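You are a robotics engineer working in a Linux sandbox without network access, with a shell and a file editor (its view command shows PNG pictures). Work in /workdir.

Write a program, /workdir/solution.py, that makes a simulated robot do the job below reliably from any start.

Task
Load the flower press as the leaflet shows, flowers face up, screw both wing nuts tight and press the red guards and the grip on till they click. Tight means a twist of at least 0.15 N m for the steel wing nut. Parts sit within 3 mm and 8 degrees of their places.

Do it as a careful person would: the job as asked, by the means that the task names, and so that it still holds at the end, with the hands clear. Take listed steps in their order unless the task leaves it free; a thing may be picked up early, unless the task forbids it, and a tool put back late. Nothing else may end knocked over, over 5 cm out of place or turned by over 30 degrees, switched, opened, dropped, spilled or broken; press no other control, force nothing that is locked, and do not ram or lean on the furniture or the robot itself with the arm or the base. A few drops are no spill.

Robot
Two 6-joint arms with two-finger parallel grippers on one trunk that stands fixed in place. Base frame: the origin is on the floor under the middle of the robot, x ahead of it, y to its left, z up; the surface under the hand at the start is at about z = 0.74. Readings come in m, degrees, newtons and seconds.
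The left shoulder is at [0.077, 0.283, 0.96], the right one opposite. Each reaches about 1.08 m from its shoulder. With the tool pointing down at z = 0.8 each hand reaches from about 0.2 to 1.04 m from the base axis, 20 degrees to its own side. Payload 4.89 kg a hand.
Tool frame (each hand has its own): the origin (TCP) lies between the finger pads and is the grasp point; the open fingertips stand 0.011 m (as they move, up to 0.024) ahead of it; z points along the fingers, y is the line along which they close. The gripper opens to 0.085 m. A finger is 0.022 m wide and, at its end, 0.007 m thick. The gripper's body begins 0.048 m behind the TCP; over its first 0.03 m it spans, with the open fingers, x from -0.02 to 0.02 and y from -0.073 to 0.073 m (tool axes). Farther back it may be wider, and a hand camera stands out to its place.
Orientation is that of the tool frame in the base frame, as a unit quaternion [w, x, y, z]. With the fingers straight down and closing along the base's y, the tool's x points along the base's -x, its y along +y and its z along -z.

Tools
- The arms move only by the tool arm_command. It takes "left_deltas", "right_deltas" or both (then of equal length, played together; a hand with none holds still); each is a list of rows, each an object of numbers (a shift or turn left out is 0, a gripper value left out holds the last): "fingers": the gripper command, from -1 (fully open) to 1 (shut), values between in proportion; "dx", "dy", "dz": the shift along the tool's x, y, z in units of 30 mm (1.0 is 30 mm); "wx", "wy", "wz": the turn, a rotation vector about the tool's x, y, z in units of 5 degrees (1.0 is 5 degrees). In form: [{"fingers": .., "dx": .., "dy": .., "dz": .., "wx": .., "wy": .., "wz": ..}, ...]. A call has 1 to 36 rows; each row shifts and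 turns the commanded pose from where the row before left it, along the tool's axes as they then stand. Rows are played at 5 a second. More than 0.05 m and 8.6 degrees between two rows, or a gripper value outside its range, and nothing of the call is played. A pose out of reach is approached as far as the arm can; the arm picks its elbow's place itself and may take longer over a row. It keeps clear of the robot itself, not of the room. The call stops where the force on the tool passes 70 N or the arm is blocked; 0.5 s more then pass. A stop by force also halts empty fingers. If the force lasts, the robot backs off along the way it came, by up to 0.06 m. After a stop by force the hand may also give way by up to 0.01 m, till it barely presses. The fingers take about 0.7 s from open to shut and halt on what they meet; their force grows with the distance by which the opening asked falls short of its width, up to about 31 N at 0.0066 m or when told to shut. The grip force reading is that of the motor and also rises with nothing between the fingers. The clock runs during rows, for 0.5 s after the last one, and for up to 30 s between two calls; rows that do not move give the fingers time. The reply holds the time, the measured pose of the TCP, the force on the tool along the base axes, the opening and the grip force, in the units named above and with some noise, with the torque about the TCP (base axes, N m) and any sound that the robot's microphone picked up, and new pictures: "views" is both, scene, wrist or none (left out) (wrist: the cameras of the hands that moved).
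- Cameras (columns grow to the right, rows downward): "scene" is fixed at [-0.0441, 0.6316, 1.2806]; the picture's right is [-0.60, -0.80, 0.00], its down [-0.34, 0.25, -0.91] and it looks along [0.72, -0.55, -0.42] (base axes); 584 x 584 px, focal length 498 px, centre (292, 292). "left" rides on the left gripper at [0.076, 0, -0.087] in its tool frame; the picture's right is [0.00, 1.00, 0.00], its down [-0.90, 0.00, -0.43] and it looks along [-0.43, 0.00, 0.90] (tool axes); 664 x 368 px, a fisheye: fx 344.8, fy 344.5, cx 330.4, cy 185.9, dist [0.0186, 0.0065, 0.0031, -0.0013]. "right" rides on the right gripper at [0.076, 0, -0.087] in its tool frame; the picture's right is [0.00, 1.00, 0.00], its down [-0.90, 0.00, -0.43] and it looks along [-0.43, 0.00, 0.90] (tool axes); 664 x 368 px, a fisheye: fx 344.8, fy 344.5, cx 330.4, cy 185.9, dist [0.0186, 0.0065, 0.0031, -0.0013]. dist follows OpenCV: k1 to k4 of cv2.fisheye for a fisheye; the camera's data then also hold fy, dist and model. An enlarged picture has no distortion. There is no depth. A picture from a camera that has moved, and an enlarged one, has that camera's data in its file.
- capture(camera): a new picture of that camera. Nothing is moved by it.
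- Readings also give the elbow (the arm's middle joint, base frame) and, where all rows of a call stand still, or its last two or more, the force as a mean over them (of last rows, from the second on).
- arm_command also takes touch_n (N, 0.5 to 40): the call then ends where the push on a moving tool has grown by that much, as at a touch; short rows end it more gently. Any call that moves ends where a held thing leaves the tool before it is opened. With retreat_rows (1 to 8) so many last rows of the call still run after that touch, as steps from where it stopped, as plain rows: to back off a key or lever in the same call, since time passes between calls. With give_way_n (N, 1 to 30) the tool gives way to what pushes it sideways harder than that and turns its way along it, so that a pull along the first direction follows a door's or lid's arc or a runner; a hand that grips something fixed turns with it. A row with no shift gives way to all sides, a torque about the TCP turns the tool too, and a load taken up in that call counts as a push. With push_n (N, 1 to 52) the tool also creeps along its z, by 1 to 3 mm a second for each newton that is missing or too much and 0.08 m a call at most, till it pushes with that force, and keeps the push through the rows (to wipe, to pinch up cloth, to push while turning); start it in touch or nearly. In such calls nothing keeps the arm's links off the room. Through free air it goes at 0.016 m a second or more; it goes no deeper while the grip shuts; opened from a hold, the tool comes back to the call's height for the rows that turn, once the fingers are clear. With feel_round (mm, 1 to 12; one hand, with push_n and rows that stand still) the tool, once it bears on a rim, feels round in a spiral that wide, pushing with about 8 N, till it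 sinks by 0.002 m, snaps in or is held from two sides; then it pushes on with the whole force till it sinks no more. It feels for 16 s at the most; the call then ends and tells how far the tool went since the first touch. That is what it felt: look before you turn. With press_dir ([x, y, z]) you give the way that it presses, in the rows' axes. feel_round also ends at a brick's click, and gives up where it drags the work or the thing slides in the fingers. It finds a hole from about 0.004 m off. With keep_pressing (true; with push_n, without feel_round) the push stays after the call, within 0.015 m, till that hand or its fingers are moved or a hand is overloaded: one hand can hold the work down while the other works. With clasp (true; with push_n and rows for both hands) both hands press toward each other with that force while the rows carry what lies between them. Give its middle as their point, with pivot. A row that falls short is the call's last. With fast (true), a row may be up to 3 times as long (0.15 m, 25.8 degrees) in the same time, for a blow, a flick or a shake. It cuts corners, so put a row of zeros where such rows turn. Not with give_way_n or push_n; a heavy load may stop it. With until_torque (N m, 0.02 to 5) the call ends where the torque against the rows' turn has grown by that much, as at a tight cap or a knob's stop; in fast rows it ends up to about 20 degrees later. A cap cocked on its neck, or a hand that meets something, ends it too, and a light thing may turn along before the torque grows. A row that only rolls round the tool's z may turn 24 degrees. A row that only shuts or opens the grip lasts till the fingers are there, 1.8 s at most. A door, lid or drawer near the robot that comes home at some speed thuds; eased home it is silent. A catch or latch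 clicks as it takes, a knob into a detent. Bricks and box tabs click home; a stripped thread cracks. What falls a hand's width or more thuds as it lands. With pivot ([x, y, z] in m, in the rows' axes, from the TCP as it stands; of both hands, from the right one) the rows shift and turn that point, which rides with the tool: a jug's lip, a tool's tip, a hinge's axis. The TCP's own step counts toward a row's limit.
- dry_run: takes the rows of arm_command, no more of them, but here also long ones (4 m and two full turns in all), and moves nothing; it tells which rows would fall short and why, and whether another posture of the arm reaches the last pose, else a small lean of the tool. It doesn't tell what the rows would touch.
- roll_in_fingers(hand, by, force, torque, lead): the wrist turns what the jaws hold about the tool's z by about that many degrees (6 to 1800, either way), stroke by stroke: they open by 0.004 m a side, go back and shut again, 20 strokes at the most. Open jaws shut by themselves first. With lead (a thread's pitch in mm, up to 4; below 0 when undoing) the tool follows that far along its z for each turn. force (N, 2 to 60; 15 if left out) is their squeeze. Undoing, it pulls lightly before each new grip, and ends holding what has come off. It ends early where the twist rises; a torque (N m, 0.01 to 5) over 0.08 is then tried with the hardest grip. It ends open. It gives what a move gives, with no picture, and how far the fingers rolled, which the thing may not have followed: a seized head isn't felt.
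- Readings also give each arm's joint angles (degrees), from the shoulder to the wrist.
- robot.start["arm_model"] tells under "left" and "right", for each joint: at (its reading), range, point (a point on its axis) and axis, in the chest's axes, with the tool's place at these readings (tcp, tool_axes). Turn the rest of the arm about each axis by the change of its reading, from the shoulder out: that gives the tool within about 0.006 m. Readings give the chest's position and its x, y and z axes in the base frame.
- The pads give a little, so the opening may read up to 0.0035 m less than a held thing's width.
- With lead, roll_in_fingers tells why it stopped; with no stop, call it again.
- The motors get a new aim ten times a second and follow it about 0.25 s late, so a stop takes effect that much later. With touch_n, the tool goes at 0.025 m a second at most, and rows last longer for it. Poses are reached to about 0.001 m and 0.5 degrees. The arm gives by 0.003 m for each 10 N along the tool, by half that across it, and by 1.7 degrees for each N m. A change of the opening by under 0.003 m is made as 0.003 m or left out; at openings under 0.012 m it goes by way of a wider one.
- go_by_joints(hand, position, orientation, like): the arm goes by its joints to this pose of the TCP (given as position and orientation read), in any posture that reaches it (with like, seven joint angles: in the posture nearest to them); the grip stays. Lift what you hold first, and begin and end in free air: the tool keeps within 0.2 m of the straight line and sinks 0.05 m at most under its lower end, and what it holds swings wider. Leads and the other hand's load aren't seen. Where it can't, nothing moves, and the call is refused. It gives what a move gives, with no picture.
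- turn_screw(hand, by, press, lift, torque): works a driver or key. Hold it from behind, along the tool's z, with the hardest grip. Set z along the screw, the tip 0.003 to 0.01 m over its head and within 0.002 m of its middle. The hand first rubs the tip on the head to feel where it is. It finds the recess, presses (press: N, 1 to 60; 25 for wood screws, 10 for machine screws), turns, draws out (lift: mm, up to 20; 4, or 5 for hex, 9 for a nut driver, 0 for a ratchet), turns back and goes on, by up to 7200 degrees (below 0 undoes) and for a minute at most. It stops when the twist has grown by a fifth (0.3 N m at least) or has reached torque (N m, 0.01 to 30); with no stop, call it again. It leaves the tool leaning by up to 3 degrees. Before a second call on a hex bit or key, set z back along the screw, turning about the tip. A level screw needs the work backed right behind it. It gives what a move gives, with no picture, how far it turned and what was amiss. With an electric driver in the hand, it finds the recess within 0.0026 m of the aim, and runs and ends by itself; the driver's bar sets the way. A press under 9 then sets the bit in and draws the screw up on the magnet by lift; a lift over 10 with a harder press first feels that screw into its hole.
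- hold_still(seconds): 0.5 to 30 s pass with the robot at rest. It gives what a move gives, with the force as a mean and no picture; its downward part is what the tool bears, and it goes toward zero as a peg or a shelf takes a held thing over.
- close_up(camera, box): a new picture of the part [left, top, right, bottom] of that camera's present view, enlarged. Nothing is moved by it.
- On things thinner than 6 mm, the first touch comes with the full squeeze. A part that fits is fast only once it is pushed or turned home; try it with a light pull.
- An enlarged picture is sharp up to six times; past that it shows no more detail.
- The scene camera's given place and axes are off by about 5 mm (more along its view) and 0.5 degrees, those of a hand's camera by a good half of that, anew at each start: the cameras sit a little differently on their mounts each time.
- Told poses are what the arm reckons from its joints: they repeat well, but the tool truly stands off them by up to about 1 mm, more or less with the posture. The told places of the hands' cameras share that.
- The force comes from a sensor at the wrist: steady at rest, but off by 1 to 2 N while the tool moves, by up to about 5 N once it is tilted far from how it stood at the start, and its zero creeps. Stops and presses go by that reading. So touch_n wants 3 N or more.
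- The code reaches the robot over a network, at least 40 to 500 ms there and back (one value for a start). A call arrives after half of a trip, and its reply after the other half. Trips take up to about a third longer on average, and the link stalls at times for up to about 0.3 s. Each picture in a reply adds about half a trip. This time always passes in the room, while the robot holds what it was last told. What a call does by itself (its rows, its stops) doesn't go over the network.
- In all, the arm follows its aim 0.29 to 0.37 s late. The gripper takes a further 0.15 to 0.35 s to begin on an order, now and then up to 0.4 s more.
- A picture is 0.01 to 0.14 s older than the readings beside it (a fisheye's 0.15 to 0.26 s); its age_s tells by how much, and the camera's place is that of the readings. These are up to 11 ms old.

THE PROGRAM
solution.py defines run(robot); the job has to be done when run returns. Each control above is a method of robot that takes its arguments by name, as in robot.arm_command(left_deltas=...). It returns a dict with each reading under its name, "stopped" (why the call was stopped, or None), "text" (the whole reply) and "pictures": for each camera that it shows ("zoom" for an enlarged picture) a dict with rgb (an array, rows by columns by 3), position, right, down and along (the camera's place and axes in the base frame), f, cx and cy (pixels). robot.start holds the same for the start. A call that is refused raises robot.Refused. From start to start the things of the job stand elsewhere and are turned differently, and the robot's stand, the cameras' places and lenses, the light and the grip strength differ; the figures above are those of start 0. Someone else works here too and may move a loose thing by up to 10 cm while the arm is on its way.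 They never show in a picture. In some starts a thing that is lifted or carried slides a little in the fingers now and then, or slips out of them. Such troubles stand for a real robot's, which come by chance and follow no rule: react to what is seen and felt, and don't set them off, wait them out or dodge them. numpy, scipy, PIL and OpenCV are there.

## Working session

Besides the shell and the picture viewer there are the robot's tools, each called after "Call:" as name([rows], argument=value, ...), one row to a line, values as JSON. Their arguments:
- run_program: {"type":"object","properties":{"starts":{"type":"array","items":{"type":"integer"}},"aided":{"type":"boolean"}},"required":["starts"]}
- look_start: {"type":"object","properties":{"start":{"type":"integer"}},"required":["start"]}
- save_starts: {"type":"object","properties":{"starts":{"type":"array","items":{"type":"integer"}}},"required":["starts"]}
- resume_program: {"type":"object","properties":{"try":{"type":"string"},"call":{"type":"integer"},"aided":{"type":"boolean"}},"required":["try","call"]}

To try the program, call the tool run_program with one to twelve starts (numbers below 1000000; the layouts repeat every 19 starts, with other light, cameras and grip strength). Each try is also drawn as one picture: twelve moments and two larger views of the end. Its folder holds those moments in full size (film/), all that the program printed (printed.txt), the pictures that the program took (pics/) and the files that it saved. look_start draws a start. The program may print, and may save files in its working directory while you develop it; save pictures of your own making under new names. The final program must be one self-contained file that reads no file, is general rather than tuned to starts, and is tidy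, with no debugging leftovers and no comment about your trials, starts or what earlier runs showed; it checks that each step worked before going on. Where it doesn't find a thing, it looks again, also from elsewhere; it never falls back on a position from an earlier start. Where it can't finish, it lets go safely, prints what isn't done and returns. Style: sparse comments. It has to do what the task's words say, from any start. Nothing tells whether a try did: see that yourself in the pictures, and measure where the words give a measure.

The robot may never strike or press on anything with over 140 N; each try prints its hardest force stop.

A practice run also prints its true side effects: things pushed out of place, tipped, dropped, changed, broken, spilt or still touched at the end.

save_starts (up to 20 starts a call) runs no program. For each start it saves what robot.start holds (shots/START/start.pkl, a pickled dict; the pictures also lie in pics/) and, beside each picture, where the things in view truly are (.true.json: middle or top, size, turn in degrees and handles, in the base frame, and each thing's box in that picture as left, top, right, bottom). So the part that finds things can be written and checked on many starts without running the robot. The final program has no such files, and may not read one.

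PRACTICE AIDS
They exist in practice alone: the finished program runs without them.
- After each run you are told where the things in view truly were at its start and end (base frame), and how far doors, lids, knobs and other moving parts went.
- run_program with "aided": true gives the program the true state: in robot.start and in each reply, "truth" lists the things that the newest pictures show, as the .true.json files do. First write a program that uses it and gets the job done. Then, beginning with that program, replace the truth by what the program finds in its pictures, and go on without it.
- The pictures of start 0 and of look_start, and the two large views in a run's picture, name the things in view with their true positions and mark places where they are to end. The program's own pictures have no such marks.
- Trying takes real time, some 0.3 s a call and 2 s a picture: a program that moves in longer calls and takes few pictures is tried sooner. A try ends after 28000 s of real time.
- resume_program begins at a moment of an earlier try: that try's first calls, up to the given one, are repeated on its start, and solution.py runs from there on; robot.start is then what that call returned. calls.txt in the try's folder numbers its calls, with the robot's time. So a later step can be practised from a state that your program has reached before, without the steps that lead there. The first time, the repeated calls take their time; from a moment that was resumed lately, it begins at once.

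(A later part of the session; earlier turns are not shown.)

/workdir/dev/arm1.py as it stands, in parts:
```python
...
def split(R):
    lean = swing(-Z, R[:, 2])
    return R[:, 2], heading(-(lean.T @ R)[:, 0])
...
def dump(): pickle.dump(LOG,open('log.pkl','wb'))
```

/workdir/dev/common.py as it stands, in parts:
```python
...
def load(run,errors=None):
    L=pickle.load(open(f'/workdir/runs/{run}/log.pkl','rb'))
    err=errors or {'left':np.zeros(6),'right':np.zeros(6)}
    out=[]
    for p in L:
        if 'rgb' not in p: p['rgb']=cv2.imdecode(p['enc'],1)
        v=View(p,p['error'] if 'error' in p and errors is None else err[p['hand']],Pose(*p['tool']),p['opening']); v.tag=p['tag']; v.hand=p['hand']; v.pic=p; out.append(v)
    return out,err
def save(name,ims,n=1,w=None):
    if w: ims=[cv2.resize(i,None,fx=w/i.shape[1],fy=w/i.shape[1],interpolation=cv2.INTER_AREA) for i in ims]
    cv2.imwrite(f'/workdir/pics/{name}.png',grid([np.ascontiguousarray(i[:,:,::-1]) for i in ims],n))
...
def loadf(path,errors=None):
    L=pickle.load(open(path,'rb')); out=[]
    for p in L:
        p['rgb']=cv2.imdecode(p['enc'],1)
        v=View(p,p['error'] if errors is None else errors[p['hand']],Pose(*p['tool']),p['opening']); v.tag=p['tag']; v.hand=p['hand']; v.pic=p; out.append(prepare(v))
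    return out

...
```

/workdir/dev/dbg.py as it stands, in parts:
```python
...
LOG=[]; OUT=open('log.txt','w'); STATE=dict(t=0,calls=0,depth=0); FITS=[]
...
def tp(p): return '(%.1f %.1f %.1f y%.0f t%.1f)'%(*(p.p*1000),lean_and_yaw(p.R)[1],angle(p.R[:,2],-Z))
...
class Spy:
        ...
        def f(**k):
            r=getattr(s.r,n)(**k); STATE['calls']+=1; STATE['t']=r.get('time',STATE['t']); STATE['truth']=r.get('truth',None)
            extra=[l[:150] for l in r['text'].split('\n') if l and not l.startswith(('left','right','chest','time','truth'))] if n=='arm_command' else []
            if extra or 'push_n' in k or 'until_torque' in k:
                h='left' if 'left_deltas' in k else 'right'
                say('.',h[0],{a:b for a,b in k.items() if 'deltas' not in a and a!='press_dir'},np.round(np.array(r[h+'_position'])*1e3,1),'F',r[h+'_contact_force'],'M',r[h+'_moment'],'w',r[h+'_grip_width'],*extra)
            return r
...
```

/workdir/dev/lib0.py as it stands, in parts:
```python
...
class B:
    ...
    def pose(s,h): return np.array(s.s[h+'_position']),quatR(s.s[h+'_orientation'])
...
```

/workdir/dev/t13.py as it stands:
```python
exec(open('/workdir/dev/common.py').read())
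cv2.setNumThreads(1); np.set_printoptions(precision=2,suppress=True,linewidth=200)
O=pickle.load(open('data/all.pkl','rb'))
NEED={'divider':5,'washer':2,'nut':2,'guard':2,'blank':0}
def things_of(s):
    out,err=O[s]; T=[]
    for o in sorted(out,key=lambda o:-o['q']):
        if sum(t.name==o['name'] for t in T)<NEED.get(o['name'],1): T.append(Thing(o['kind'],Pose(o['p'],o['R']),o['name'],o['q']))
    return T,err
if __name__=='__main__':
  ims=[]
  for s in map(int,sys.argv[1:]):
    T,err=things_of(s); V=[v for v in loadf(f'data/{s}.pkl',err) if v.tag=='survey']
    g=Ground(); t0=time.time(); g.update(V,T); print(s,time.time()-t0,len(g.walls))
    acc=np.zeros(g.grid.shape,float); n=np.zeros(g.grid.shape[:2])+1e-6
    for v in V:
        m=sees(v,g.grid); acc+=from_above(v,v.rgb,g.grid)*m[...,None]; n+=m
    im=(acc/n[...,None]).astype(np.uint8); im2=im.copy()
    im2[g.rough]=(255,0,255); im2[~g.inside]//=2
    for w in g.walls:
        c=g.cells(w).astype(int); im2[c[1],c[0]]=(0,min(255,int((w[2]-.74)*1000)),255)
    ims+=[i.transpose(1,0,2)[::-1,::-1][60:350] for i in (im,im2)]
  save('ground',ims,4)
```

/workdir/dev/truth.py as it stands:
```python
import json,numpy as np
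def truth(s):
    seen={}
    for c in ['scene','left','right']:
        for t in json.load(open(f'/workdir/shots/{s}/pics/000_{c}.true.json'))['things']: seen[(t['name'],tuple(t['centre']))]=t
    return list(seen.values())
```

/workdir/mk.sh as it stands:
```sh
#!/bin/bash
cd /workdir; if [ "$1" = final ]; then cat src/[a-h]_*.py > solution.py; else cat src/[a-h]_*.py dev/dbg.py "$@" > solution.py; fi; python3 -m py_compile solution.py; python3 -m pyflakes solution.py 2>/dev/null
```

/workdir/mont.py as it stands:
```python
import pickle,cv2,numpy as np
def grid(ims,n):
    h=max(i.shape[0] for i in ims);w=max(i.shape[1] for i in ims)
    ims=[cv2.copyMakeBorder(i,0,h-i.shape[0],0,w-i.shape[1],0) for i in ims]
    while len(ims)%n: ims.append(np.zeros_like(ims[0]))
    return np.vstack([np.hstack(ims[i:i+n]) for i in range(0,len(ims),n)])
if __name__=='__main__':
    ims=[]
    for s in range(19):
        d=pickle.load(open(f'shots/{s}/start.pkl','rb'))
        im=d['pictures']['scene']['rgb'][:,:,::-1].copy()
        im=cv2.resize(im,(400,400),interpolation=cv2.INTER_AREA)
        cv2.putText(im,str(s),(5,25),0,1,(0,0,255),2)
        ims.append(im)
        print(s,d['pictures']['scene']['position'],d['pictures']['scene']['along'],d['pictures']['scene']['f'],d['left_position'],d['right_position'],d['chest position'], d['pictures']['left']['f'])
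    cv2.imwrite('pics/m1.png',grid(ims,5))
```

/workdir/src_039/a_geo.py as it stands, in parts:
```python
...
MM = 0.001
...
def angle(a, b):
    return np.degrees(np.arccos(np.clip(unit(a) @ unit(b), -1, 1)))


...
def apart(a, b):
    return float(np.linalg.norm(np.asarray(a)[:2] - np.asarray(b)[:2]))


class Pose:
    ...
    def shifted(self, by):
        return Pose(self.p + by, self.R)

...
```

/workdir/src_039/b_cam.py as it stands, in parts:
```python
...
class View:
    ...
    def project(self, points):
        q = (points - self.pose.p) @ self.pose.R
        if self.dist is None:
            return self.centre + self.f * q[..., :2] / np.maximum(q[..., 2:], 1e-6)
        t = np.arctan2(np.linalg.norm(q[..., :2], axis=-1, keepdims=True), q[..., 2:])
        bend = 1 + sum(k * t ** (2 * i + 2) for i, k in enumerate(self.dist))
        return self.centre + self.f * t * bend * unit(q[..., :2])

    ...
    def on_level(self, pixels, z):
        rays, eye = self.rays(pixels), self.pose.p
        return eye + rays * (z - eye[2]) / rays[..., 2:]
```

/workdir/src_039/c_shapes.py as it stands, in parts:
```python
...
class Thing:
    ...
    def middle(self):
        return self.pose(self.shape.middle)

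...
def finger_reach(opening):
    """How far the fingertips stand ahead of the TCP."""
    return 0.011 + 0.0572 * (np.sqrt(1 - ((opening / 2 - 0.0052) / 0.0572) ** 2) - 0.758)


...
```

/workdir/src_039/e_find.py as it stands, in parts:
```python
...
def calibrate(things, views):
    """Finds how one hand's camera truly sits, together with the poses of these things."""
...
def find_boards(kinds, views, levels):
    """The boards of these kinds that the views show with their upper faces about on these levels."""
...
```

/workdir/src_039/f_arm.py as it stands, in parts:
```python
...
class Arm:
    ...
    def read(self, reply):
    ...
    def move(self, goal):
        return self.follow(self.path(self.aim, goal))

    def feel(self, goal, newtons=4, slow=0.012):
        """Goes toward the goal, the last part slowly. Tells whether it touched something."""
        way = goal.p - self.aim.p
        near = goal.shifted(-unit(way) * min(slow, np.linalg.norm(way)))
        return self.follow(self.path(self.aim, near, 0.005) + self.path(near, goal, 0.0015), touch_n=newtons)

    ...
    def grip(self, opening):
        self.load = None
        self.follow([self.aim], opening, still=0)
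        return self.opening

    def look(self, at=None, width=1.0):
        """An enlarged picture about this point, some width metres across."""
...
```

```bash
cd /workdir; ls dev; cat dev/common.py; sed -n 92,99p runs/039_start14/calls.txt; python3 - <<'E'
import pickle
L=pickle.load(open('runs/039_start14/log.pkl','rb'))
for i in (39,): 
    print(L[i]['tool'][0], L[i]['tag']); 
    for t in L[i]['truth']: print({k:v for k,v in t.items() if k!='box'})
E
```

```text
arm1.py
c1.py
c2.py
c3.py
common.py
dbg.py
e1.py
e10.py
e11.py
e12.py
e13.py
e14.py
e15.py
e16.py
e17.py
e18.py
e19.py
e2.py
e20.py
e3.py
e4.py
e5.py
e6.py
e7.py
e8.py
e9.py
g.py
lib0.py
m1.py
m2.py
m3.py
t1.py
t10.py
t11.py
t12.py
t13.py
t14.py
t2.py
t3.py
t4.py
t5.py
t6.py
t7.py
t8.py
t9.py
truth.py
x.py
import sys,pickle,glob,time
sys.path.insert(0,'/workdir')
from mont import grid
for f in sorted(glob.glob('/workdir/src/[a-h]_*.py')): exec(compile(open(f).read(),f,'exec'))
def load(run,errors=None):
    L=pickle.load(open(f'/workdir/runs/{run}/log.pkl','rb'))
    err=errors or {'left':np.zeros(6),'right':np.zeros(6)}
    out=[]
    for p in L:
        if 'rgb' not in p: p['rgb']=cv2.imdecode(p['enc'],1)
        v=View(p,p['error'] if 'error' in p and errors is None else err[p['hand']],Pose(*p['tool']),p['opening']); v.tag=p['tag']; v.hand=p['hand']; v.pic=p; out.append(v)
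    return out,err
def save(name,ims,n=1,w=None):
    if w: ims=[cv2.resize(i,None,fx=w/i.shape[1],fy=w/i.shape[1],interpolation=cv2.INTER_AREA) for i in ims]
    cv2.imwrite(f'/workdir/pics/{name}.png',grid([np.ascontiguousarray(i[:,:,::-1]) for i in ims],n))
def draw(v,shape,pose,im=None,col=(255,0,255)):
    im=v.rgb.copy() if im is None else im
    pts,n=outline(shape,pose,v)
    for u in v.project(pose(pts)): cv2.circle(im,(int(u[0]*16),int(u[1]*16)),12,col,-1,cv2.LINE_AA,4)
    return im
def crop(v,im,P,half=0.1,out=400):
    u=v.project(np.array(P)); h=int(half*v.f/((P-v.pose.p)@v.pose.R[:,2]))
    return cv2.resize(cv2.getRectSubPix(im,(2*h,2*h),(float(u[0]),float(u[1]))),(out,out),interpolation=cv2.INTER_CUBIC)
def ps(p): return '%s yaw %.2f z %s'%((p.p*1000).round(2),heading(p.R[:,0]),p.R[:,2].round(3))
def loadf(path,errors=None):
    L=pickle.load(open(path,'rb')); out=[]
    for p in L:
        p['rgb']=cv2.imdecode(p['enc'],1)
        v=View(p,p['error'] if errors is None else errors[p['hand']],Pose(*p['tool']),p['opening']); v.tag=p['tag']; v.hand=p['hand']; v.pic=p; out.append(prepare(v))
    return out

sys.path.insert(0,'/workdir/dev')
from truth import truth
92 212.1 s close_up
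93 213.6 s arm_command
94 217.1 s arm_command
95 217.2 s close_up
96 221.1 s arm_command
97 223.2 s arm_command
98 225.2 s arm_command
99 226.6 s arm_command
[ 0.72158247 -0.40374511  0.81285296] take
{'name': 'flower press base', 'centre': [0.777, -0.021, 0.79], 'size': [0.17, 0.056, 0.1], 'yaw': 176.0, 'tilt': 0, 'foot_top_z': [0.74, 0.84]}
{'name': 'corrugated divider', 'centre': [0.777, -0.02, 0.758], 'size': [0.15, 0.045, 0.004], 'yaw': -4.0, 'tilt': 0, 'foot_top_z': [0.756, 0.76]}
{'name': 'flower blotter', 'centre': [0.73, -0.403, 0.752], 'size': [0.15, 0.045, 0.004], 'yaw': -2.0, 'tilt': 0, 'foot_top_z': [0.75, 0.754]}
{'name': 'corrugated divider', 'centre': [0.73, 0.16, 0.752], 'size': [0.15, 0.045, 0.004], 'yaw': 0.0, 'tilt': 0, 'foot_top_z': [0.75, 0.754]}
{'name': 'flower blotter', 'centre': [0.729, -0.27, 0.752], 'size': [0.15, 0.045, 0.004], 'yaw': 0.0, 'tilt': 0, 'foot_top_z': [0.75, 0.754]}
{'name': 'corrugated divider', 'centre': [0.704, 0.225, 0.752], 'size': [0.15, 0.045, 0.004], 'yaw': 0.0, 'tilt': 0, 'foot_top_z': [0.75, 0.754]}
{'name': 'flower blotter', 'centre': [0.722, -0.338, 0.752], 'size': [0.15, 0.045, 0.004], 'yaw': 1.0, 'tilt': 0, 'foot_top_z': [0.75, 0.754]}
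{'name': 'corrugated divider', 'centre': [0.653, 0.293, 0.751], 'size': [0.15, 0.045, 0.004], 'yaw': -3.0, 'tilt': 1, 'foot_top_z': [0.748, 0.755]}
{'name': 'flower blotter', 'centre': [0.71, -0.502, 0.752], 'size': [0.15, 0.045, 0.004], 'yaw': 2.0, 'tilt': 0, 'foot_top_z': [0.75, 0.754]}
{'name': 'corrugated divider', 'centre': [0.75, 0.394, 0.752], 'size': [0.15, 0.045, 0.004], 'yaw': -16.0, 'tilt': 0, 'foot_top_z': [0.75, 0.754]}
{'name': 'flower press top', 'centre': [0.819, -0.181, 0.753], 'size': [0.156, 0.048, 0.012], 'yaw': -15.0, 'tilt': 5, 'foot_top_z': [0.74, 0.765]}
{'name': 'thick washer', 'centre': [0.594, 0.196, 0.742], 'size': [0.023, 0.023, 0.005], 'yaw': -80.0, 'tilt': 0, 'foot_top_z': [0.74, 0.745]}
{'name': 'thick washer', 'centre': [0.596, 0.37, 0.75], 'size': [0.023, 0.023, 0.005], 'yaw': -95.0, 'tilt': 0, 'foot_top_z': [0.748, 0.753]}
{'name': 'steel wing nut', 'centre': [0.581, -0.528, 0.747], 'size': [0.038, 0.014, 0.018], 'yaw': 53.0, 'tilt': 90, 'foot_top_z': [0.74, 0.754]}
{'name': 'steel wing nut', 'centre': [0.569, -0.468, 0.747], 'size': [0.038, 0.014, 0.018], 'yaw': 2.0, 'tilt': 90, 'foot_top_z': [0.74, 0.754]}
{'name': 'stud guard', 'centre': [0.868, 0.174, 0.748], 'size': [0.014, 0.014, 0.016], 'yaw': 22.0, 'tilt': 0, 'foot_top_z': [0.74, 0.756]}
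```

```bash
cd /workdir; cat > dev/xlib.py <<'E'


def mkarm(robot,name):
    st=dict(robot.start); st['pictures']={name:None}
    class R: pass
    r=Spy(robot); r.start=st
    a=Arm(r,name)
    import pickle as pk
    a.lens=dict(rgb=None,f=344.8,cx=330.4,cy=185.9,dist=[0.0186,0.0065,0.0031,-0.0013])
    return a
def rd(a): return '%s F%s M%s w%.1f gf%.1f %s'%(tp(a.pose),a.force,a.moment,a.opening*1e3,a.reply[a.name+'_grip_force'],str(a.reply['stopped'])[:60])
E
cat > dev/x1.py <<'E'
def run(robot):
    a=mkarm(robot,'right'); top=a.pose
    print(rd(a))
    for z in (769,771,772,773,774,775):
        g=Pose([top.p[0],top.p[1]+0.0005,z*MM],top.R)
        a.feel(g); print('at',z,rd(a))
        a.grip(0); print('   shut',rd(a))
        if z in(769,773): a.look(np.array([top.p[0],top.p[1],.752]),0.1)
        a.grip(0.055)
    a.move(top)
    for d in (0,):
        a.grip(0.0)
        a.move(Pose([0.64,-0.40,0.80],top.R))
        a.feel(Pose([0.64,-0.40,0.76],top.R)); print('table',rd(a),'tip',a.pose.p[2]-finger_reach(0))
        a.move(a.aim.shifted(Z*0.01))
        a.grip(0.034)
        a.feel(Pose([0.64,-0.40,0.76],top.R)); print('table',rd(a),'tip',a.pose.p[2]-finger_reach(0.034))
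        a.move(a.aim.shifted(Z*0.001)); print(rd(a))
        a.move(a.aim.shifted(Z*0.001)); print(rd(a))
        a.move(a.aim.shifted(Z*0.01))
        a.grip(0.055)
        a.feel(Pose([0.64,-0.40,0.755],top.R)); print('table',rd(a),'tip',a.pose.p[2]-finger_reach(0.055))
    pickle.dump(LOG,open('log.pkl','wb'))
E
./mk.sh dev/xlib.py dev/x1.py
```

```text
(no output)
```

Call:
resume_program(try="039_start14", call=95, aided=true)

```text
start 14: the program ran to its end; ended at 271 s after 32 calls; force stops 0; side effects: none; picture: runs/040_start14/film.png
truly, at the start (base frame, m): flower press base middle [0.777, -0.021, 0.79], turned 176.0 degrees; corrugated divider middle [0.739, 0.077, 0.752], turned -2.0 degrees; flower blotter middle [0.73, -0.403, 0.752], turned -2.0 degrees; corrugated divider middle [0.73, 0.16, 0.752], turned 0.0 degrees; flower blotter middle [0.729, -0.27, 0.752], turned 0.0 degrees; corrugated divider middle [0.704, 0.225, 0.752], turned 0.0 degrees; flower blotter middle [0.722, -0.338, 0.752], turned 1.0 degrees; corrugated divider middle [0.653, 0.293, 0.751], turned -3.0 degrees; flower blotter middle [0.71, -0.502, 0.752], turned 2.0 degrees; corrugated divider middle [0.75, 0.394, 0.752], turned -16.0 degrees; flower press top middle [0.819, -0.181, 0.753], turned -15.0 degrees; thick washer middle [0.594, 0.196, 0.742], turned -80.0 degrees; thick washer middle [0.596, 0.37, 0.75], turned -95.0 degrees; steel wing nut middle [0.581, -0.528, 0.747], turned 53.0 degrees; steel wing nut middle [0.569, -0.468, 0.747], turned 2.0 degrees; stud guard middle [0.868, 0.174, 0.748], turned 22.0 degrees
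truly, at the end (base frame, m): flower press base middle [0.777, -0.021, 0.79], turned 176.0 degrees; corrugated divider middle [0.777, -0.02, 0.758], turned -4.0 degrees; flower blotter middle [0.733, -0.397, 0.752], turned -3.0 degrees; corrugated divider middle [0.73, 0.16, 0.752], turned 0.0 degrees; flower blotter middle [0.729, -0.27, 0.752], turned 0.0 degrees; corrugated divider middle [0.704, 0.225, 0.752], turned 0.0 degrees; flower blotter middle [0.722, -0.338, 0.752], turned 1.0 degrees; corrugated divider middle [0.653, 0.293, 0.751], turned -3.0 degrees; flower blotter middle [0.71, -0.502, 0.752], turned 2.0 degrees; corrugated divider middle [0.75, 0.394, 0.752], turned -16.0 degrees; flower press top middle [0.819, -0.181, 0.753], turned -15.0 degrees; thick washer middle [0.594, 0.196, 0.742], turned -80.0 degrees; thick washer middle [0.596, 0.37, 0.75], turned -95.0 degrees; steel wing nut middle [0.581, -0.528, 0.747], turned 53.0 degrees; steel wing nut middle [0.569, -0.468, 0.747], turned 2.0 degrees; stud guard middle [0.868, 0.174, 0.748], turned 22.0 degrees
(721.6 -402.6 812.6 y-2 t0.4) F[0.5, 1.0, 0.5] M[-0.12, 0.06, 0.01] w55.1 gf0.1 None
at 769 (721.0 -402.5 768.9 y-2 t0.4) F[-0.1, 0.6, 0.6] M[-0.09, -0.01, 0.01] w55.1 gf0.0 None
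   shut (721.1 -402.5 769.2 y-2 t0.4) F[-0.1, 0.9, 0.9] M[-0.12, -0.02, 0.02] w44.8 gf38.0 None
at 771 (720.9 -402.9 771.2 y-2 t0.4) F[0.8, 0.8, 0.2] M[-0.1, 0.11, 0.0] w54.8 gf0.1 None
   shut (721.2 -402.9 771.2 y-2 t0.4) F[0.0, 0.7, 0.9] M[-0.09, 0.0, -0.01] w44.8 gf37.4 None
at 772 (721.1 -402.9 772.2 y-2 t0.4) F[0.1, 1.1, 1.1] M[-0.13, 0.01, 0.0] w54.8 gf0.1 None
   shut (721.1 -402.9 772.3 y-2 t0.4) F[-0.1, 1.1, 0.9] M[-0.13, -0.01, -0.01] w44.8 gf38.1 None
at 773 (720.9 -402.9 773.4 y-2 t0.4) F[0.8, 1.2, 0.6] M[-0.16, 0.12, -0.02] w54.8 gf0.2 None
   shut (720.9 -402.8 773.6 y-2 t0.4) F[0.4, 1.1, 1.0] M[-0.14, 0.07, -0.02] w44.8 gf37.6 None
at 774 (721.1 -402.8 773.9 y-2 t0.4) F[-0.1, 0.6, 0.9] M[-0.08, 0.0, -0.02] w55.6 gf0.0 None
   shut (721.5 -402.4 778.1 y-2 t0.1) F[-1.9, -0.3, 9.6] M[-0.07, 0.04, 0.0] w0.0 gf28.1 None
at 775 (721.4 -402.3 775.6 y-2 t0.2) F[-0.1, 0.8, 0.7] M[-0.11, -0.01, 0.01] w55.6 gf0.1 None
   shut (721.7 -402.2 778.2 y-2 t0.2) F[-1.3, 0.1, 6.9] M[-0.13, 0.07, -0.01] w0.0 gf27.8 None
table (639.7 -400.6 764.4 y-2 t0.2) F[-0.8, 0.5, 1.1] M[-0.05, -0.1, 0.02] w0.0 gf30.0 stopped in row 14 (right hand): the force on the tool change tip 0.7397474112263862
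table (639.8 -400.6 763.7 y-2 t0.3) F[-0.4, 0.6, 1.1] M[-0.07, -0.05, 0.01] w34.0 gf0.1 stopped in row 10 (right hand): the force on the tool change tip 0.7400409225824238
(639.7 -400.7 764.6 y-2 t0.3) F[-0.4, 0.0, 0.3] M[0.03, -0.07, 0.01] w34.0 gf0.0 None
(639.7 -400.7 765.6 y-2 t0.3) F[0.0, 0.6, -0.2] M[-0.07, 0.0, 0.0] w34.0 gf0.0 None
table (639.4 -400.5 760.4 y-2 t0.2) F[0.0, 0.8, 1.1] M[-0.12, 0.03, 0.0] w54.8 gf0.2 stopped in row 9 (right hand): the force on the tool changed tip 0.7400365598268119
```

```bash
cd /workdir; sed -n 337,344p runs/039_start14/calls.txt; grep -A3 '> take washer' runs/039_start14/log.txt | grep '~' | cut -c1-150; cat > dev/x2.py <<'E'
def run(robot):
    a=mkarm(robot,'left'); top=a.pose
    print(rd(a))
    g=top*Pose(Z*0.04); print('goal',tp(g))
    a.feel(g.shifted(-Z*0.005)); print('touch',rd(a),'tip',a.pose.p[2]-finger_reach(0.034))
    base=a.aim
    for dz in (0,0.5,1,1.5,2,2.5,3,3.5):
        a.move(base.shifted(Z*dz*MM)); print('at',dz,rd(a))
        a.grip(0); print('   shut',rd(a))
        if a.opening<0.015: break
        a.grip(0.034)
    pickle.dump(LOG,open('log.pkl','wb'))
E
./mk.sh dev/xlib.py dev/x2.py
```

```text
337 697.7 s close_up
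338 699.3 s arm_command
339 702.8 s arm_command
340 702.9 s close_up
341 706.8 s arm_command
342 708.3 s arm_command
343 710.2 s arm_command
344 712.7 s arm_command
 702.8 #340    ~ take fit [v108] q0.88 d [-0.16  0.15  0.06] rot [ 0.3 -0.4  0.1]
 725.9 #351    ~ take fit [v111] q0.90 d [ 0.45  0.16 -0.05] rot [ 0.4 -0.4 -0.1]
 749.1 #362    ~ take fit [v114] q0.81 d [0.09 0.34 0.01] rot [0.1 0.2 0.1]
 770.5 #373    ~ take fit [v117] q0.76 d [-0.19  0.18  0.08] rot [0.7 0.1 0.1]
 834.2 #400    ~ take fit [v128] q0.87 d [ 0.08 -0.04  0.01] rot [0.1 0.1 0. ]
 875.2 #423    ~ take fit [v135] q0.82 d [0.45 0.29 0.14] rot [ 0.2 -0.3 -0.4]
```

Call:
resume_program(try="039_start14", call=340, aided=true)

```text
start 14: the program ran to its end; ended at 737 s after 24 calls; force stops 1, the hardest at 70 N; side effects: gw press washer is still touched; picture: runs/041_start14/film.png
truly, at the start (base frame, m): flower press base middle [0.777, -0.021, 0.79], turned 176.0 degrees; corrugated divider middle [0.739, 0.077, 0.752], turned -2.0 degrees; flower blotter middle [0.73, -0.403, 0.752], turned -2.0 degrees; corrugated divider middle [0.73, 0.16, 0.752], turned 0.0 degrees; flower blotter middle [0.729, -0.27, 0.752], turned 0.0 degrees; corrugated divider middle [0.704, 0.225, 0.752], turned 0.0 degrees; flower blotter middle [0.722, -0.338, 0.752], turned 1.0 degrees; corrugated divider middle [0.653, 0.293, 0.751], turned -3.0 degrees; flower blotter middle [0.71, -0.502, 0.752], turned 2.0 degrees; corrugated divider middle [0.75, 0.394, 0.752], turned -16.0 degrees; flower press top middle [0.819, -0.181, 0.753], turned -15.0 degrees; thick washer middle [0.594, 0.196, 0.742], turned -80.0 degrees; thick washer middle [0.596, 0.37, 0.75], turned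 -95.0 degrees; steel wing nut middle [0.581, -0.528, 0.747], turned 53.0 degrees; steel wing nut middle [0.569, -0.468, 0.747], turned 2.0 degrees; stud guard middle [0.868, 0.174, 0.748], turned 22.0 degrees
truly, at the end (base frame, m): flower press base middle [0.777, -0.021, 0.79], turned 176.0 degrees; corrugated divider middle [0.777, -0.02, 0.758], turned -4.0 degrees; flower blotter middle [0.777, -0.021, 0.762], turned -4.0 degrees; corrugated divider middle [0.776, -0.021, 0.766], turned -4.0 degrees; flower blotter middle [0.777, -0.021, 0.77], turned -3.0 degrees; corrugated divider middle [0.776, -0.021, 0.781], turned -4.0 degrees; flower blotter middle [0.776, -0.021, 0.777], turned -3.0 degrees; corrugated divider middle [0.776, -0.021, 0.773], turned -4.0 degrees; flower blotter middle [0.777, -0.021, 0.785], turned -3.0 degrees; corrugated divider middle [0.776, -0.022, 0.789], turned -3.0 degrees; flower press top middle [0.776, -0.021, 0.797], turned -3.0 degrees; thick washer middle [0.59, 0.182, 0.742], turned -75.0 degrees; thick washer middle [0.596, 0.37, 0.75], turned -95.0 degrees; steel wing nut middle [0.581, -0.528, 0.747], turned 53.0 degrees; steel wing nut middle [0.569, -0.468, 0.747], turned 2.0 degrees; stud guard middle [0.868, 0.174, 0.748], turned 22.0 degrees
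(590.8 200.4 807.8 y-15 t8.6) F[0.8, 0.1, 0.7] M[-0.01, 0.14, -0.04] w33.5 gf0.1 None
goal (596.3 197.9 768.3 y-15 t8.6)
touch (595.5 197.5 765.6 y-15 t8.6) F[0.5, -0.2, 1.6] M[0.05, 0.11, -0.01] w33.5 gf0.0 stopped in row 16 (left hand): the force on the tool changed tip 0.7419879653755002
at 0 (595.5 197.5 765.7 y-15 t8.6) F[0.5, -0.1, 1.3] M[0.03, 0.12, -0.01] w33.5 gf0.0 None
   shut (595.6 197.8 766.5 y-15 t8.6) F[0.9, 0.5, 2.4] M[0.06, 0.1, -0.02] w23.5 gf38.0 None
at 0.5 (595.4 197.7 765.6 y-15 t8.6) F[0.4, 0.0, 1.1] M[0.01, 0.07, -0.02] w34.3 gf0.1 None
   shut (595.5 198.0 766.4 y-15 t8.7) F[1.1, 0.2, 2.8] M[0.06, 0.12, -0.01] w23.5 gf37.3 None
at 1 (595.5 198.0 766.4 y-15 t8.7) F[0.4, 0.0, 0.4] M[0.01, 0.06, -0.01] w34.3 gf0.0 None
   shut (595.5 198.0 766.5 y-15 t8.7) F[0.5, -0.3, 0.7] M[0.07, 0.07, 0.0] w23.5 gf38.0 None
at 1.5 (595.3 198.0 767.6 y-15 t8.7) F[0.4, 0.1, 0.4] M[-0.01, 0.06, -0.03] w34.3 gf0.0 None
   shut (595.2 198.0 767.7 y-15 t8.7) F[0.4, 0.2, 0.5] M[-0.03, 0.07, -0.03] w23.2 gf37.8 None
at 2 (595.2 198.0 767.7 y-15 t8.7) F[0.9, 0.3, 0.2] M[-0.04, 0.14, -0.03] w34.0 gf0.0 None
   shut (595.3 198.0 767.8 y-15 t8.7) F[0.7, 0.2, 0.5] M[-0.01, 0.1, -0.03] w23.2 gf37.6 None
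at 2.5 (595.2 197.9 768.8 y-15 t8.7) F[0.1, 0.2, 0.4] M[0.01, 0.02, -0.02] w34.0 gf0.1 None
   shut (595.2 197.9 768.9 y-15 t8.7) F[0.4, -0.1, 0.8] M[0.04, 0.08, -0.02] w22.7 gf37.8 None
at 3 (595.2 197.9 768.9 y-15 t8.7) F[0.6, 0.1, 0.9] M[0.02, 0.1, -0.03] w34.3 gf0.0 None
   shut (595.2 197.9 768.9 y-15 t8.7) F[0.6, -0.3, 0.9] M[0.05, 0.07, -0.02] w22.7 gf38.1 None
at 3.5 (595.2 197.9 768.9 y-15 t8.7) F[0.3, 0.0, 0.7] M[0.03, 0.04, -0.03] w34.3 gf0.2 None
   shut (595.8 197.8 770.0 y-15 t8.6) F[-0.8, 0.4, 2.5] M[0.01, 0.04, -0.03] w0.0 gf26.7 stopped in row 1 (left hand): the force on the tool passed i
```

```bash
cd /workdir; cat dev/t12.py; cat dev/t14.py; cat dev/truth.py; ls data | head -30; sed -n 22,42p runs/039_start11/log.txt | cut -c1-120
```

```text
exec(open('/workdir/dev/common.py').read())
import multiprocessing as mp
cv2.setNumThreads(1); np.set_printoptions(precision=2,suppress=True,linewidth=200)
def job(s):
    err={'left':np.zeros(6),'right':np.zeros(6)}
    A=loadf(f'/workdir/data/{s}.pkl',err); o=[s]
    for h in err:
        C=[v for v in A if v.hand==h]; c=C[-1].on_level(np.array([332,260]),.75)
        sheets=[t for t in find_boards(['sheet'],[C[1],C[2],C[4]],[.754]) if t.name!='blank']
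        S=sorted(sheets,key=lambda t:apart(t.middle,c))[:3]
        t0=time.time();q=calibrate(S,C); o+=[round(q,2),err[h]]
    print(*o,round(time.time()-t0),flush=True)
if __name__=='__main__': mp.Pool(2).map(job,[16]+list(range(16))+[17,18],1)
exec(open('/workdir/dev/t13.py').read().split("if __name__")[0])
import multiprocessing as mp
class Fake:
    start={'pictures':{'left':{},'right':{}}}
    for n,y in (('left',.5),('right',-.5)): start.update({n+'_orientation':[0,0,1,0],n+'_position':[.5,y,1.],n+'_contact_force':[0]*3,n+'_moment':[0]*3,n+'_grip_width':.085})
def desc(m,t):
    tool=t.pose*m.grasp.held.inverse(); T=m.place.pose*m.grasp.held.inverse()
    return '%s%.1f/%.0f>%.0f%s'%(m.arm.name[0],m.cost,angle(tool.R[:,2],-Z),angle(T.R[:,2],-Z),'d%d'%m.drop if m.drop>8 else '')
def job(s):
    T,err=things_of(s); V=[v for v in loadf(f'data/{s}.pkl',err) if v.tag=='survey']
    j=Job(Fake); j.press=[t for t in T if t.kind=='base'][0]; j.things=[t for t in T if t.kind!='base']; j.ground.update(V,T,True); del V
    j.press.pose=Pose([*j.press.pose.p[:2],.74],turn(Z,heading(j.press.pose.R[:,0])))
    for t in j.things:
        tr=min(truth(s),key=lambda r:apart(r['centre'],t.middle))
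        if t.kind in ('nut','guard','grip'):
            a=t.pose.R[:,2]; R=swing(a,Z if t.kind=='guard' else without(a,Z))@t.pose.R
            if t.kind=='nut': R=swing(R[:,0],without(R[:,0],Z))@R
            t.pose=Pose([*t.middle[:2],.74+{'nut':.0072,'guard':.008,'grip':.014}[t.kind]],R)*Pose(-t.shape.middle)
        else:
            if tr['tilt']<1: t.pose=Pose(t.pose.p,swing(t.pose.R[:,2],Z)@t.pose.R)
            t.pose=t.pose.shifted(Z*max(tr['centre'][2]-t.middle[2],.74-t.cloud()[:,2].min()))
    o=[]; t0=time.time(); j.inspect=lambda t:True; j.see_press=lambda:None
    def shift(t,m):
        o.append('[%s %s %.0fmm %.0fdeg]'%(t.name[:3],desc(m,t),apart(t.pose.p,m.place.pose.p)*1e3,wrap(heading(t.pose.R[:,0])-heading(m.place.pose.R[:,0]))) if t.kind in BOARDS else '[%s]'%desc(m,t)); t.pose=m.place.pose
    j.shift=shift
    try:
      for step in STEPS:
        for k in range(5):
            j.bring_press_near()
            named=[t for t in j.things if t.name==step.name]
            if not named: o.append(step.name[:3]+'-none'); break
            t=j.choose(named,step); j.taken=(t,None); seats=j.seats(step); m=j.plan(t,seats)
            if m:
                if m.cost>1.2 or m.drop>8: o.append(step.name[:3]+':'+desc(m,t))
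                j.things.remove(t); p=t.at(j.press.pose.inverse()*m.place.pose); p.step=step
                if step.name in HOME: p.pose.p[2]=HOME[step.name]*MM
                j.note(p); break
            m=j.detour(t,seats)
            if m: shift(t,m)
            else: j.clear_round(t)
        else: o.append('FAIL '+step.name)
    except Trouble as e:
        o.append('TROUBLE %s'%e)
        if 'base' in str(e):
            t=j.press; o+=['\n   handy',handy(j.arms,t),[len(list(teams(j.arms,t,x,j.space(t)))) for x in (-61,61)]]
            yaw=heading(t.pose.R[:,0]); P=j.spots(t,t.pose.p,[(abs(d)/40,turn(Z,yaw+d)) for d in range(-90,91,15)],.005,.01); o+=['spots',len(P),'handy',sum(handy(j.arms,t.at(p.pose),.008) for p in P)]
        else: o+=['\n   spots',len(j.spots(t,(t.middle+[.62,0,0])/2,[(0,np.eye(3))],.012))]
        w=HOLDS[t.kind].width; sp=j.space(); D={}
        for g in grasps(t):
            tool=t.pose*g.held.inverse()
            for a in j.arms:
                if a.strain(tool)<np.inf:
                    b=gripper_boxes((w+10)*MM); k=(a.name[0],round(angle(tool.R[:,2],-Z)),int(np.sign(tool.R[2,0])))
                    r=(round(sp.room(a,tool,(w+10)*MM),1),round(sp.gap(tool,b[3:]),1),round(min(sp.gap(tool,b[:3]),height_of(tool,b[:3]))),round((a.joints(tool)[:,2].min()-.8)*1e3)); D[k]=max(D.get(k,(-99,)),r)
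        o+=[ps(t.pose),[(k.name,(k.middle*1e3).round()) for k in j.known() if k is not t and cdist(k.cloud(),t.cloud()).min()<.02],'\n   ',' '.join('%s%d%+d:%g,%g,%g,%g'%(*k,*v) for k,v in sorted(D.items(),key=lambda kv:-kv[1][0])[:8])]
    print(s,'%.0fs'%(time.time()-t0),*(o if len(sys.argv)==1 else o[max(0,[i for i,x in enumerate(o+['TROUBLE']) if 'TROUBLE' in str(x)][0]-3):]),flush=True)
if __name__=='__main__': mp.Pool(2).map(job,list(map(int,sys.argv[1:])) or range(19),1)
import json,numpy as np
def truth(s):
    seen={}
    for c in ['scene','left','right']:
        for t in json.load(open(f'/workdir/shots/{s}/pics/000_{c}.true.json'))['things']: seen[(t['name'],tuple(t['centre']))]=t
    return list(seen.values())
0.pkl
1.pkl
10.pkl
11.pkl
12.pkl
13.pkl
14.pkl
15.pkl
16.pkl
17.pkl
18.pkl
2.pkl
3.pkl
4.pkl
5.pkl
6.pkl
7.pkl
8.pkl
9.pkl
all.pkl
plates.pkl
small.pkl
      guard(650.0 -134.2 739.4 y-0.0 t0.6) q0.75 
      nut(754.8 -100.0 747.2 y13.5 t89.5) q0.74 
      nut(598.8 -138.6 745.3 y-39.7 t91.1) q0.72 
      grip(575.5 235.4 754.9 y-19.8 t93.4) q0.59 
      base(749.1 -20.8 739.8 y17.8 t0.2) q0.75 missing {}
 119.4 #62  > load divider@0,16
 162.4 #67    ~ examine best_of [v30,v31] q0.82 d [ 0.36 -0.03  0.04] rot [-1.5  0.3 -0. ]
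 162.4 #67   = inspect True divider(749.9 87.8 750.2 y177.7 t0.3) q0.82
 162.4 #67   > take divider(749.9 87.8 750.2 y177.7 t0.3) q0.82 Move[left c1.1 d2.5 drop2 to(749.1 -20.8 755.8 y-162.2 t
 167.4 #70    ~ take fit [v32] q1.00 d [-0.21  0.12 -0.27] rot [-0.   0.1  0. ]
 173.4 #72   = took divider(9.1 0.0 21.6 y-0.2 t180.0) q0.82 tool (758.9 87.0 771.5 y-3 t0.4) w 0.0452
 173.4 #72   > put_on divider@0,16 Move[left c1.1 d2.5 drop2 to(749.1 -20.8 755.8 y-162.2 t0.2)]
 175.7 #74    ~ see_load fit [v33] q0.93 d [-0.13  0.46 -0.16] rot [-0.  -0.4  0. ]
 175.7 #74    ~ fit_press fit [v33] q0.81 d [ 0.22 -0.52 -0.08] rot [ 0.  -0.  -0.3]
 177.3 #76    ~ see_load fit [v34] q0.94 d [0.25 0.03 0.21] rot [-0.1 -0.   0. ]
 189.9 #82    = release divider(749.0 -21.9 758.7 y-162.3 t0.2) q0.82 rel (-0.4 -0.4 19.0 y-179.8 t0.2) tool (757.8 -19.
 189.9 #82  = load False
 189.9 #82  > load divider@0,16
 198.2 #87     ~ fit_press fit [v35,v36] q0.73 d [-0.15  0.03  0.04] rot [ 0.  -0.   0.1]
 198.2 #87    = press (749.1 -21.3 739.7 y17.6 t0.0)
 198.2 #87    ~ see_part best_of [v35,v36] q0.71 d [-0.64 -0.49  0.62] rot [-2.8 -0.9 -0.2]
```

```bash
cd /workdir; cat > dev/t15.py <<'E'
exec(open('/workdir/dev/common.py').read())
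import multiprocessing as mp
cv2.setNumThreads(1); np.set_printoptions(precision=1,suppress=True,linewidth=200)
def job(s):
    err={'left':np.zeros(6),'right':np.zeros(6)}
    A=loadf(f'/workdir/data/{s}.pkl',err); o=[s]
    for h in err:
        C=[v for v in A if v.hand==h]; c=C[-1].on_level(np.array([332,260]),.75)
        sheets=[t for t in find_boards(['sheet'],[C[1],C[2],C[4]],[.754]) if t.name!='blank']
        S=sorted(sheets,key=lambda t:apart(t.middle,c))[:3]
        q=calibrate(S,C)
        dz=[t.middle[2]*1e3-752 for t in S if angle(t.pose.R[:,2],Z)<1]
        B=find_boards(['base'],[v for v in C if v.tag=='survey'],[.754])
        o+=['|',np.array(dz),'base',np.array([b.pose.p[2]*1e3-740 for b in B[:1]]),'ez %.1f'%err[h][2]]
    print(*o,flush=True)
if __name__=='__main__': mp.Pool(2).map(job,range(19),1)
E
OMP_NUM_THREADS=1 timeout 560 python3 dev/t15.py
```

```text
0 | [-0.9] base [-0.9] ez 5.2 | [-0.2 -0.2 -0.3] base [-1.4] ez -3.5
1 | [-0.7 -0.6] base [-2.4] ez 2.1 | [0.3 0.1 0.1] base [-0.2] ez -3.3
2 | [-0.3  0.  -0.1] base [-0.9] ez 2.6 | [1.] base [-0.2] ez 0.7
3 | [0.  0.2] base [0.] ez -1.9 | [0.6 0.4 0.6] base [0.1] ez -5.0
4 | [-0.7] base [-1.8] ez -0.1 | [0.3 0.3 0.1] base [-3.] ez -0.5
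5 | [0.9] base [0.1] ez 0.6 | [-0.2 -0.4 -0.4] base [-1.3] ez -0.2
6 | [-0.7 -0.5 -0.6] base [-0.7] ez -0.3 | [0.5 0.5] base [-1.1] ez 0.3
7 | [] base [-1.7] ez -0.4 | [0.6 0.5] base [-0.7] ez 1.5
8 | [-0.9 -0.8 -0.9] base [-1.5] ez -0.3 | [0.6 0.5 0.4] base [-0.5] ez -0.4
9 | [-0.6 -0.5] base [-0.8] ez -0.1 | [1.  0.5] base [] ez -9.1
10 | [-0.1] base [-0.4] ez -0.7 | [0.3] base [-0.9] ez 1.5
11 | [0.2] base [-1.4] ez -3.1 | [0.3 0.5 0.5] base [-2.8] ez -0.9
12 | [-0.8] base [] ez 4.3 | [ 0.2  0.2 -0.1] base [-0.9] ez -2.8
13 | [-0.4 -0.4] base [-1.8] ez -1.2 | [1.7 1.5 1.5] base [-0.5] ez -0.4
14 | [-0.9] base [-1.1] ez 5.6 | [ 0.2  0.1 -0. ] base [-2.1] ez 1.1
15 | [-0.6 -0.5 -0.6] base [-1.5] ez -3.2 | [0.4 0.3 0.3] base [-0.4] ez -5.3
16 | [-0.7 -0.7 -0.5] base [-2.7] ez 3.8 | [-0.2 -0.1 -0.4] base [-0.9] ez 5.4
17 | [-1.  -1.2] base [-2.8] ez 0.9 | [-0.2 -0.2 -0.4] base [-0.4] ez 6.2
18 | [-0.3 -0.3 -0.2] base [-1.5] ez 6.7 | [0.8 0.8 0.7] base [-0.7] ez 0.4
```

```bash
cd /workdir; awk '$1>1115 && $1<1146' runs/039_start11/log.txt | grep -v '^      [a-z]' | cut -c1-200; sed -n 506,513p runs/039_start11/calls.txt | tr '\n' ';'; cat > dev/v.py <<'E'
exec(open('/workdir/dev/common.py').read())
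# usage: v.py run n1 n2 ...   (draws the logged fits on these views)
run=sys.argv[1]; ns=list(map(int,sys.argv[2:]))
L=pickle.load(open(f'/workdir/runs/{run}/log.pkl','rb')); F=pickle.load(open(f'/workdir/runs/{run}/fits.pkl','rb')); ims=[]
for n in ns:
    p=L[n]; p['rgb']=cv2.imdecode(p['enc'],1); v=View(p,p['error'],Pose(*p['tool']),p['opening']); im=v.rgb.copy()
    for k,(m,who,q,pts) in enumerate([f for f in F if f[0]==n]):
        for u in v.project(pts)[::2]: cv2.circle(im,(int(u[0]*16),int(u[1]*16)),16,[(255,0,255),(0,255,255),(0,255,0)][k%3],-1,cv2.LINE_AA,4)
    im=cv2.resize(im,(420,420),interpolation=cv2.INTER_AREA); cv2.putText(im,'%d %s'%(n,p['tag']),(4,14),0,.5,(255,255,0),1); ims.append(im)
    print(n,p['tag'],p['hand'],(p['tool'][0]*1e3).round(1),'lean %.0f'%angle(p['tool'][1][:,2],-Z),[(t['name'][-8:],t['centre'],t['yaw'],t['tilt']) for t in (p['truth'] or []) if any(w in t['name'] for w in __import__('os').environ.get('T','zzz').split(','))])
save('v',ims,min(3,len(ims)))
E
T=nut,guard python3 dev/v.py 039_start11 137 138 139 140
```

```text
1122.0 #506    ~ examine best_of [v137,v138] q0.72 d [-0.27 -0.13  1.44] rot [-3.7 -2.1  1.4]
1122.0 #506   = inspect True nut(598.4 -138.6 746.5 y-38.3 t89.6) q0.72
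1122.0 #506   = detour Move[right c2.9 d6.4 drop3 to(606.4 -105.6 740.0 y0.0 t0.0)]
1122.0 #506   > take nut(598.4 -138.6 746.5 y-38.3 t89.6) q0.72 Move[right c2.9 d6.4 drop3 to(606.4 -105.6 740.0 y0.0 t0.0)]
1128.3 #509    ~ take fit [v139] q0.80 d [-0.06 -0.24  0.28] rot [ 0.3 -0.3  0.2]
1136.0 #512   ! take Trouble('the fingers did not close on the nut')
1136.0 #512  ! load Trouble('the fingers did not close on the nut')
1136.0 #512  > recover
1136.0 #512  > load nut@61,76
1144.2 #517    ~ examine best_of [v140,v141] q0.18 d [ 2.14  4.62 -4.21] rot [ -5.7  -2.8 108.6]
1144.2 #517   = inspect False nut(586.7 -138.0 741.5 y70.3 t84.2) q0.18
1144.2 #517   > look_for_lost
506 1122.1 s close_up;507 1123.6 s arm_command;508 1128.3 s arm_command;509 1128.4 s close_up;510 1132.2 s arm_command;511 1134.0 s arm_command;512 1136.0 s arm_command;513 1137.3 s arm_command;137 views_of right [ 608.6 -137.5  818.4] lean 6 [('wing nut', [0.593, -0.147, 0.747], -38.0, 90), ('wing nut', [0.691, -0.032, 0.817], -73.0, 0), ('ud guard', [0.65, -0.136, 0.748], 175.0, 0)]
138 views_of right [ 601.4 -160.3  818.3] lean 6 [('wing nut', [0.593, -0.147, 0.747], -38.0, 90), ('wing nut', [0.691, -0.032, 0.817], -73.0, 0), ('ud guard', [0.65, -0.136, 0.748], 175.0, 0)]
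139 take right [ 572.1 -172.8  795. ] lean 35 [('wing nut', [0.593, -0.147, 0.747], -38.0, 90), ('wing nut', [0.691, -0.032, 0.817], -73.0, 0), ('ud guard', [0.65, -0.136, 0.748], 175.0, 0)]
140 views_of right [ 607.9 -137.7  820.2] lean 6 [('wing nut', [0.642, -0.194, 0.747], -22.0, 90), ('wing nut', [0.691, -0.032, 0.817], -73.0, 0), ('ud guard', [0.65, -0.136, 0.748], 175.0, 0)]
```

View /workdir/pics/v.png

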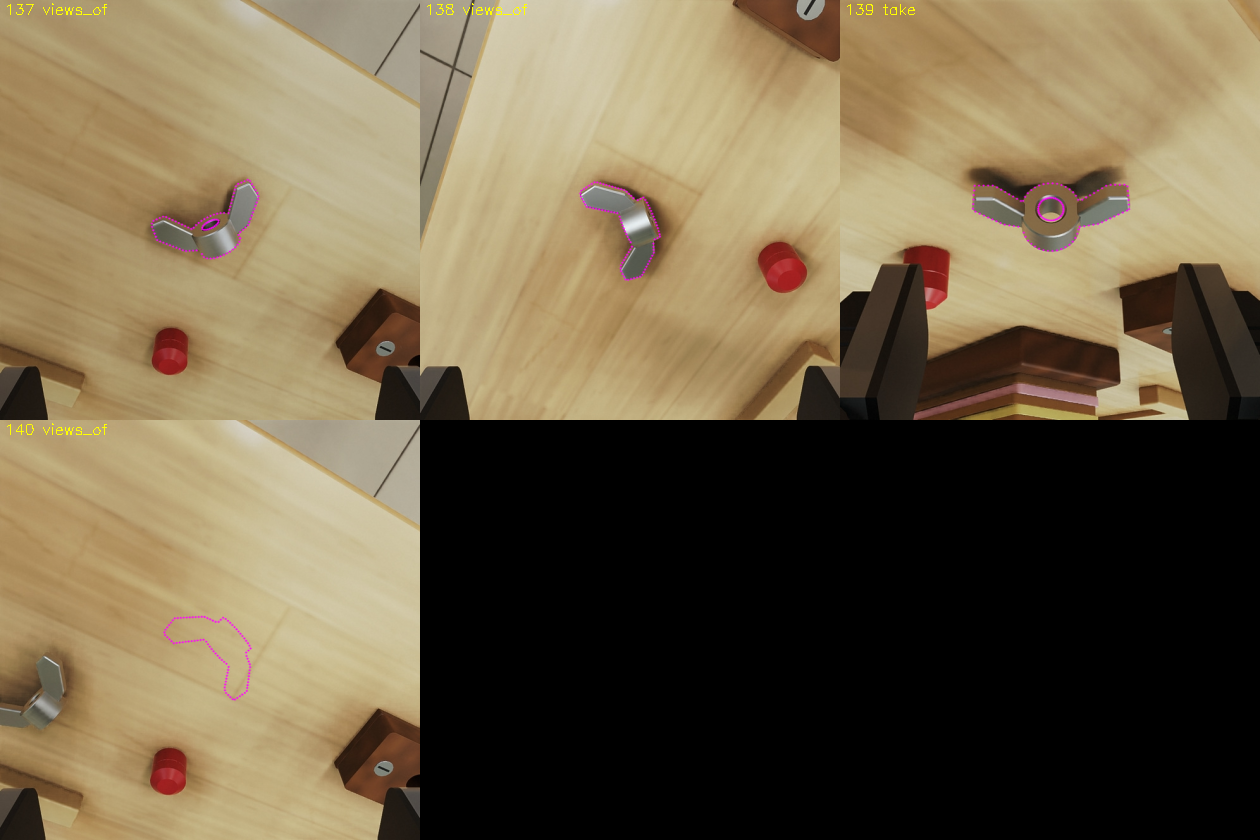

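```bash
cd /workdir; python3 - <<'E'
import pickle,numpy as np
L=pickle.load(open('runs/039_start11/log.pkl','rb')); last=None
for i,p in enumerate(L[136:175],136):
    g=[(t['centre'],t['tilt']) for t in p['truth'] if 'guard' in t['name']]
    if g!=last: print(i,p['tag'],p['time'],p['tool'][0].round(3),g)
    last=g
print(L[151]['tag'],L[151]['time'],L[152]['tag'],L[152]['time'])
E
python3 dev/v.py 039_start11 150 151 152
```

```text
136 views_of 1113.2 [ 0.746 -0.009  0.925] [([0.65, -0.136, 0.748], 0)]
170 see_load 1587.9 [ 0.688 -0.095  0.8  ] [([0.69, -0.096, 0.781], 0)]
171 views_of 1597.3 [ 0.709 -0.107  0.814] [([0.687, -0.096, 0.748], 0)]
174 see_load 1616.9 [ 0.693 -0.022  0.89 ] [([0.691, -0.024, 0.87], 0)]
see_load 1203.9 views_of 1215.9
150 take right [ 629.  -224.6  795.9] lean 35 []
151 see_load right [ 639.5 -112.9  788.8] lean 54 []
152 views_of right [646.  -91.2 825.2] lean 6 []
```

View /workdir/pics/v.png

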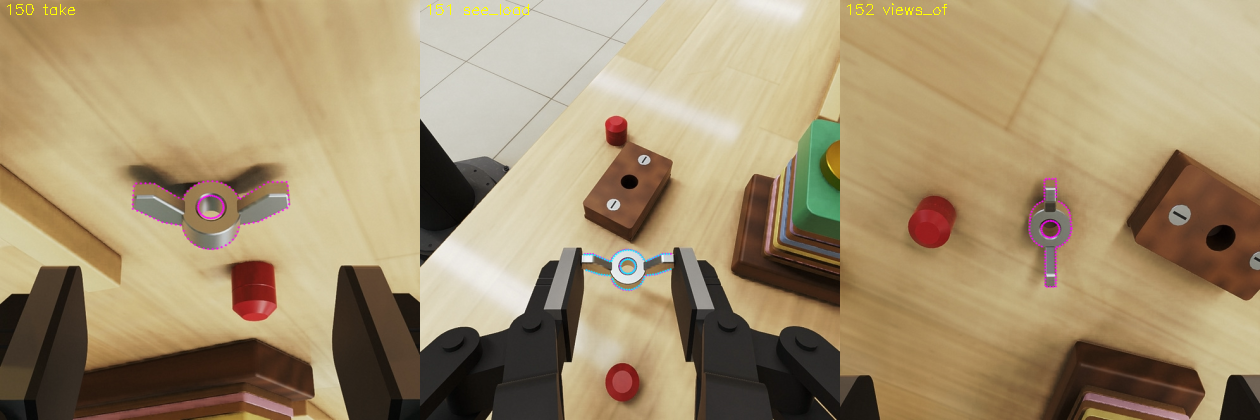

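```bash
cd /workdir; awk '$1>1556 && $1<1603' runs/039_start11/log.txt | grep -v '^      [a-z]' | grep '~' | cut -c1-200; python3 dev/v.py 039_start11 167 168 169
```

```text
1556.8 #663     ~ fit_press fit [v165,v166] q0.63 d [-0.24 -0.15  0.16] rot [-0.  -0.   0.1]
1556.8 #663    ~ see_part best_of [v160,v161] q0.61 d [-0.17  1.14 -0.22] rot [ 1.3 -1.2 72.9]
1572.4 #669    ~ examine best_of [v167,v168] q0.48 d [ 0.51 -0.5  -2.05] rot [ 40.7 102.4 101.1]
1577.2 #672    ~ take fit [v169] q0.61 d [-1.    0.26  0.02] rot [ 0.1 -0.1  0.1]
1587.9 #676    ~ see_load fit [v170] q0.65 d [ 0.03 -0.03 -0.26] rot [-0.  -1.8  0.2]
1587.9 #676    ~ see_load best_of [v170] q0.61 d [ 2.96  0.03 -5.71] rot [-2.9 14.2 -1.3]
1602.7 #684    ~ examine best_of [v171,v172] q0.72 d [-0.59 -1.13  1.14] rot [-69.4  69.   69.2]
167 views_of right [ 671.5 -125.6  814.5] lean 6 []
168 views_of right [ 661.9 -154.1  815. ] lean 6 []
169 take right [ 653.6 -134.8  807.4] lean 0 []
```

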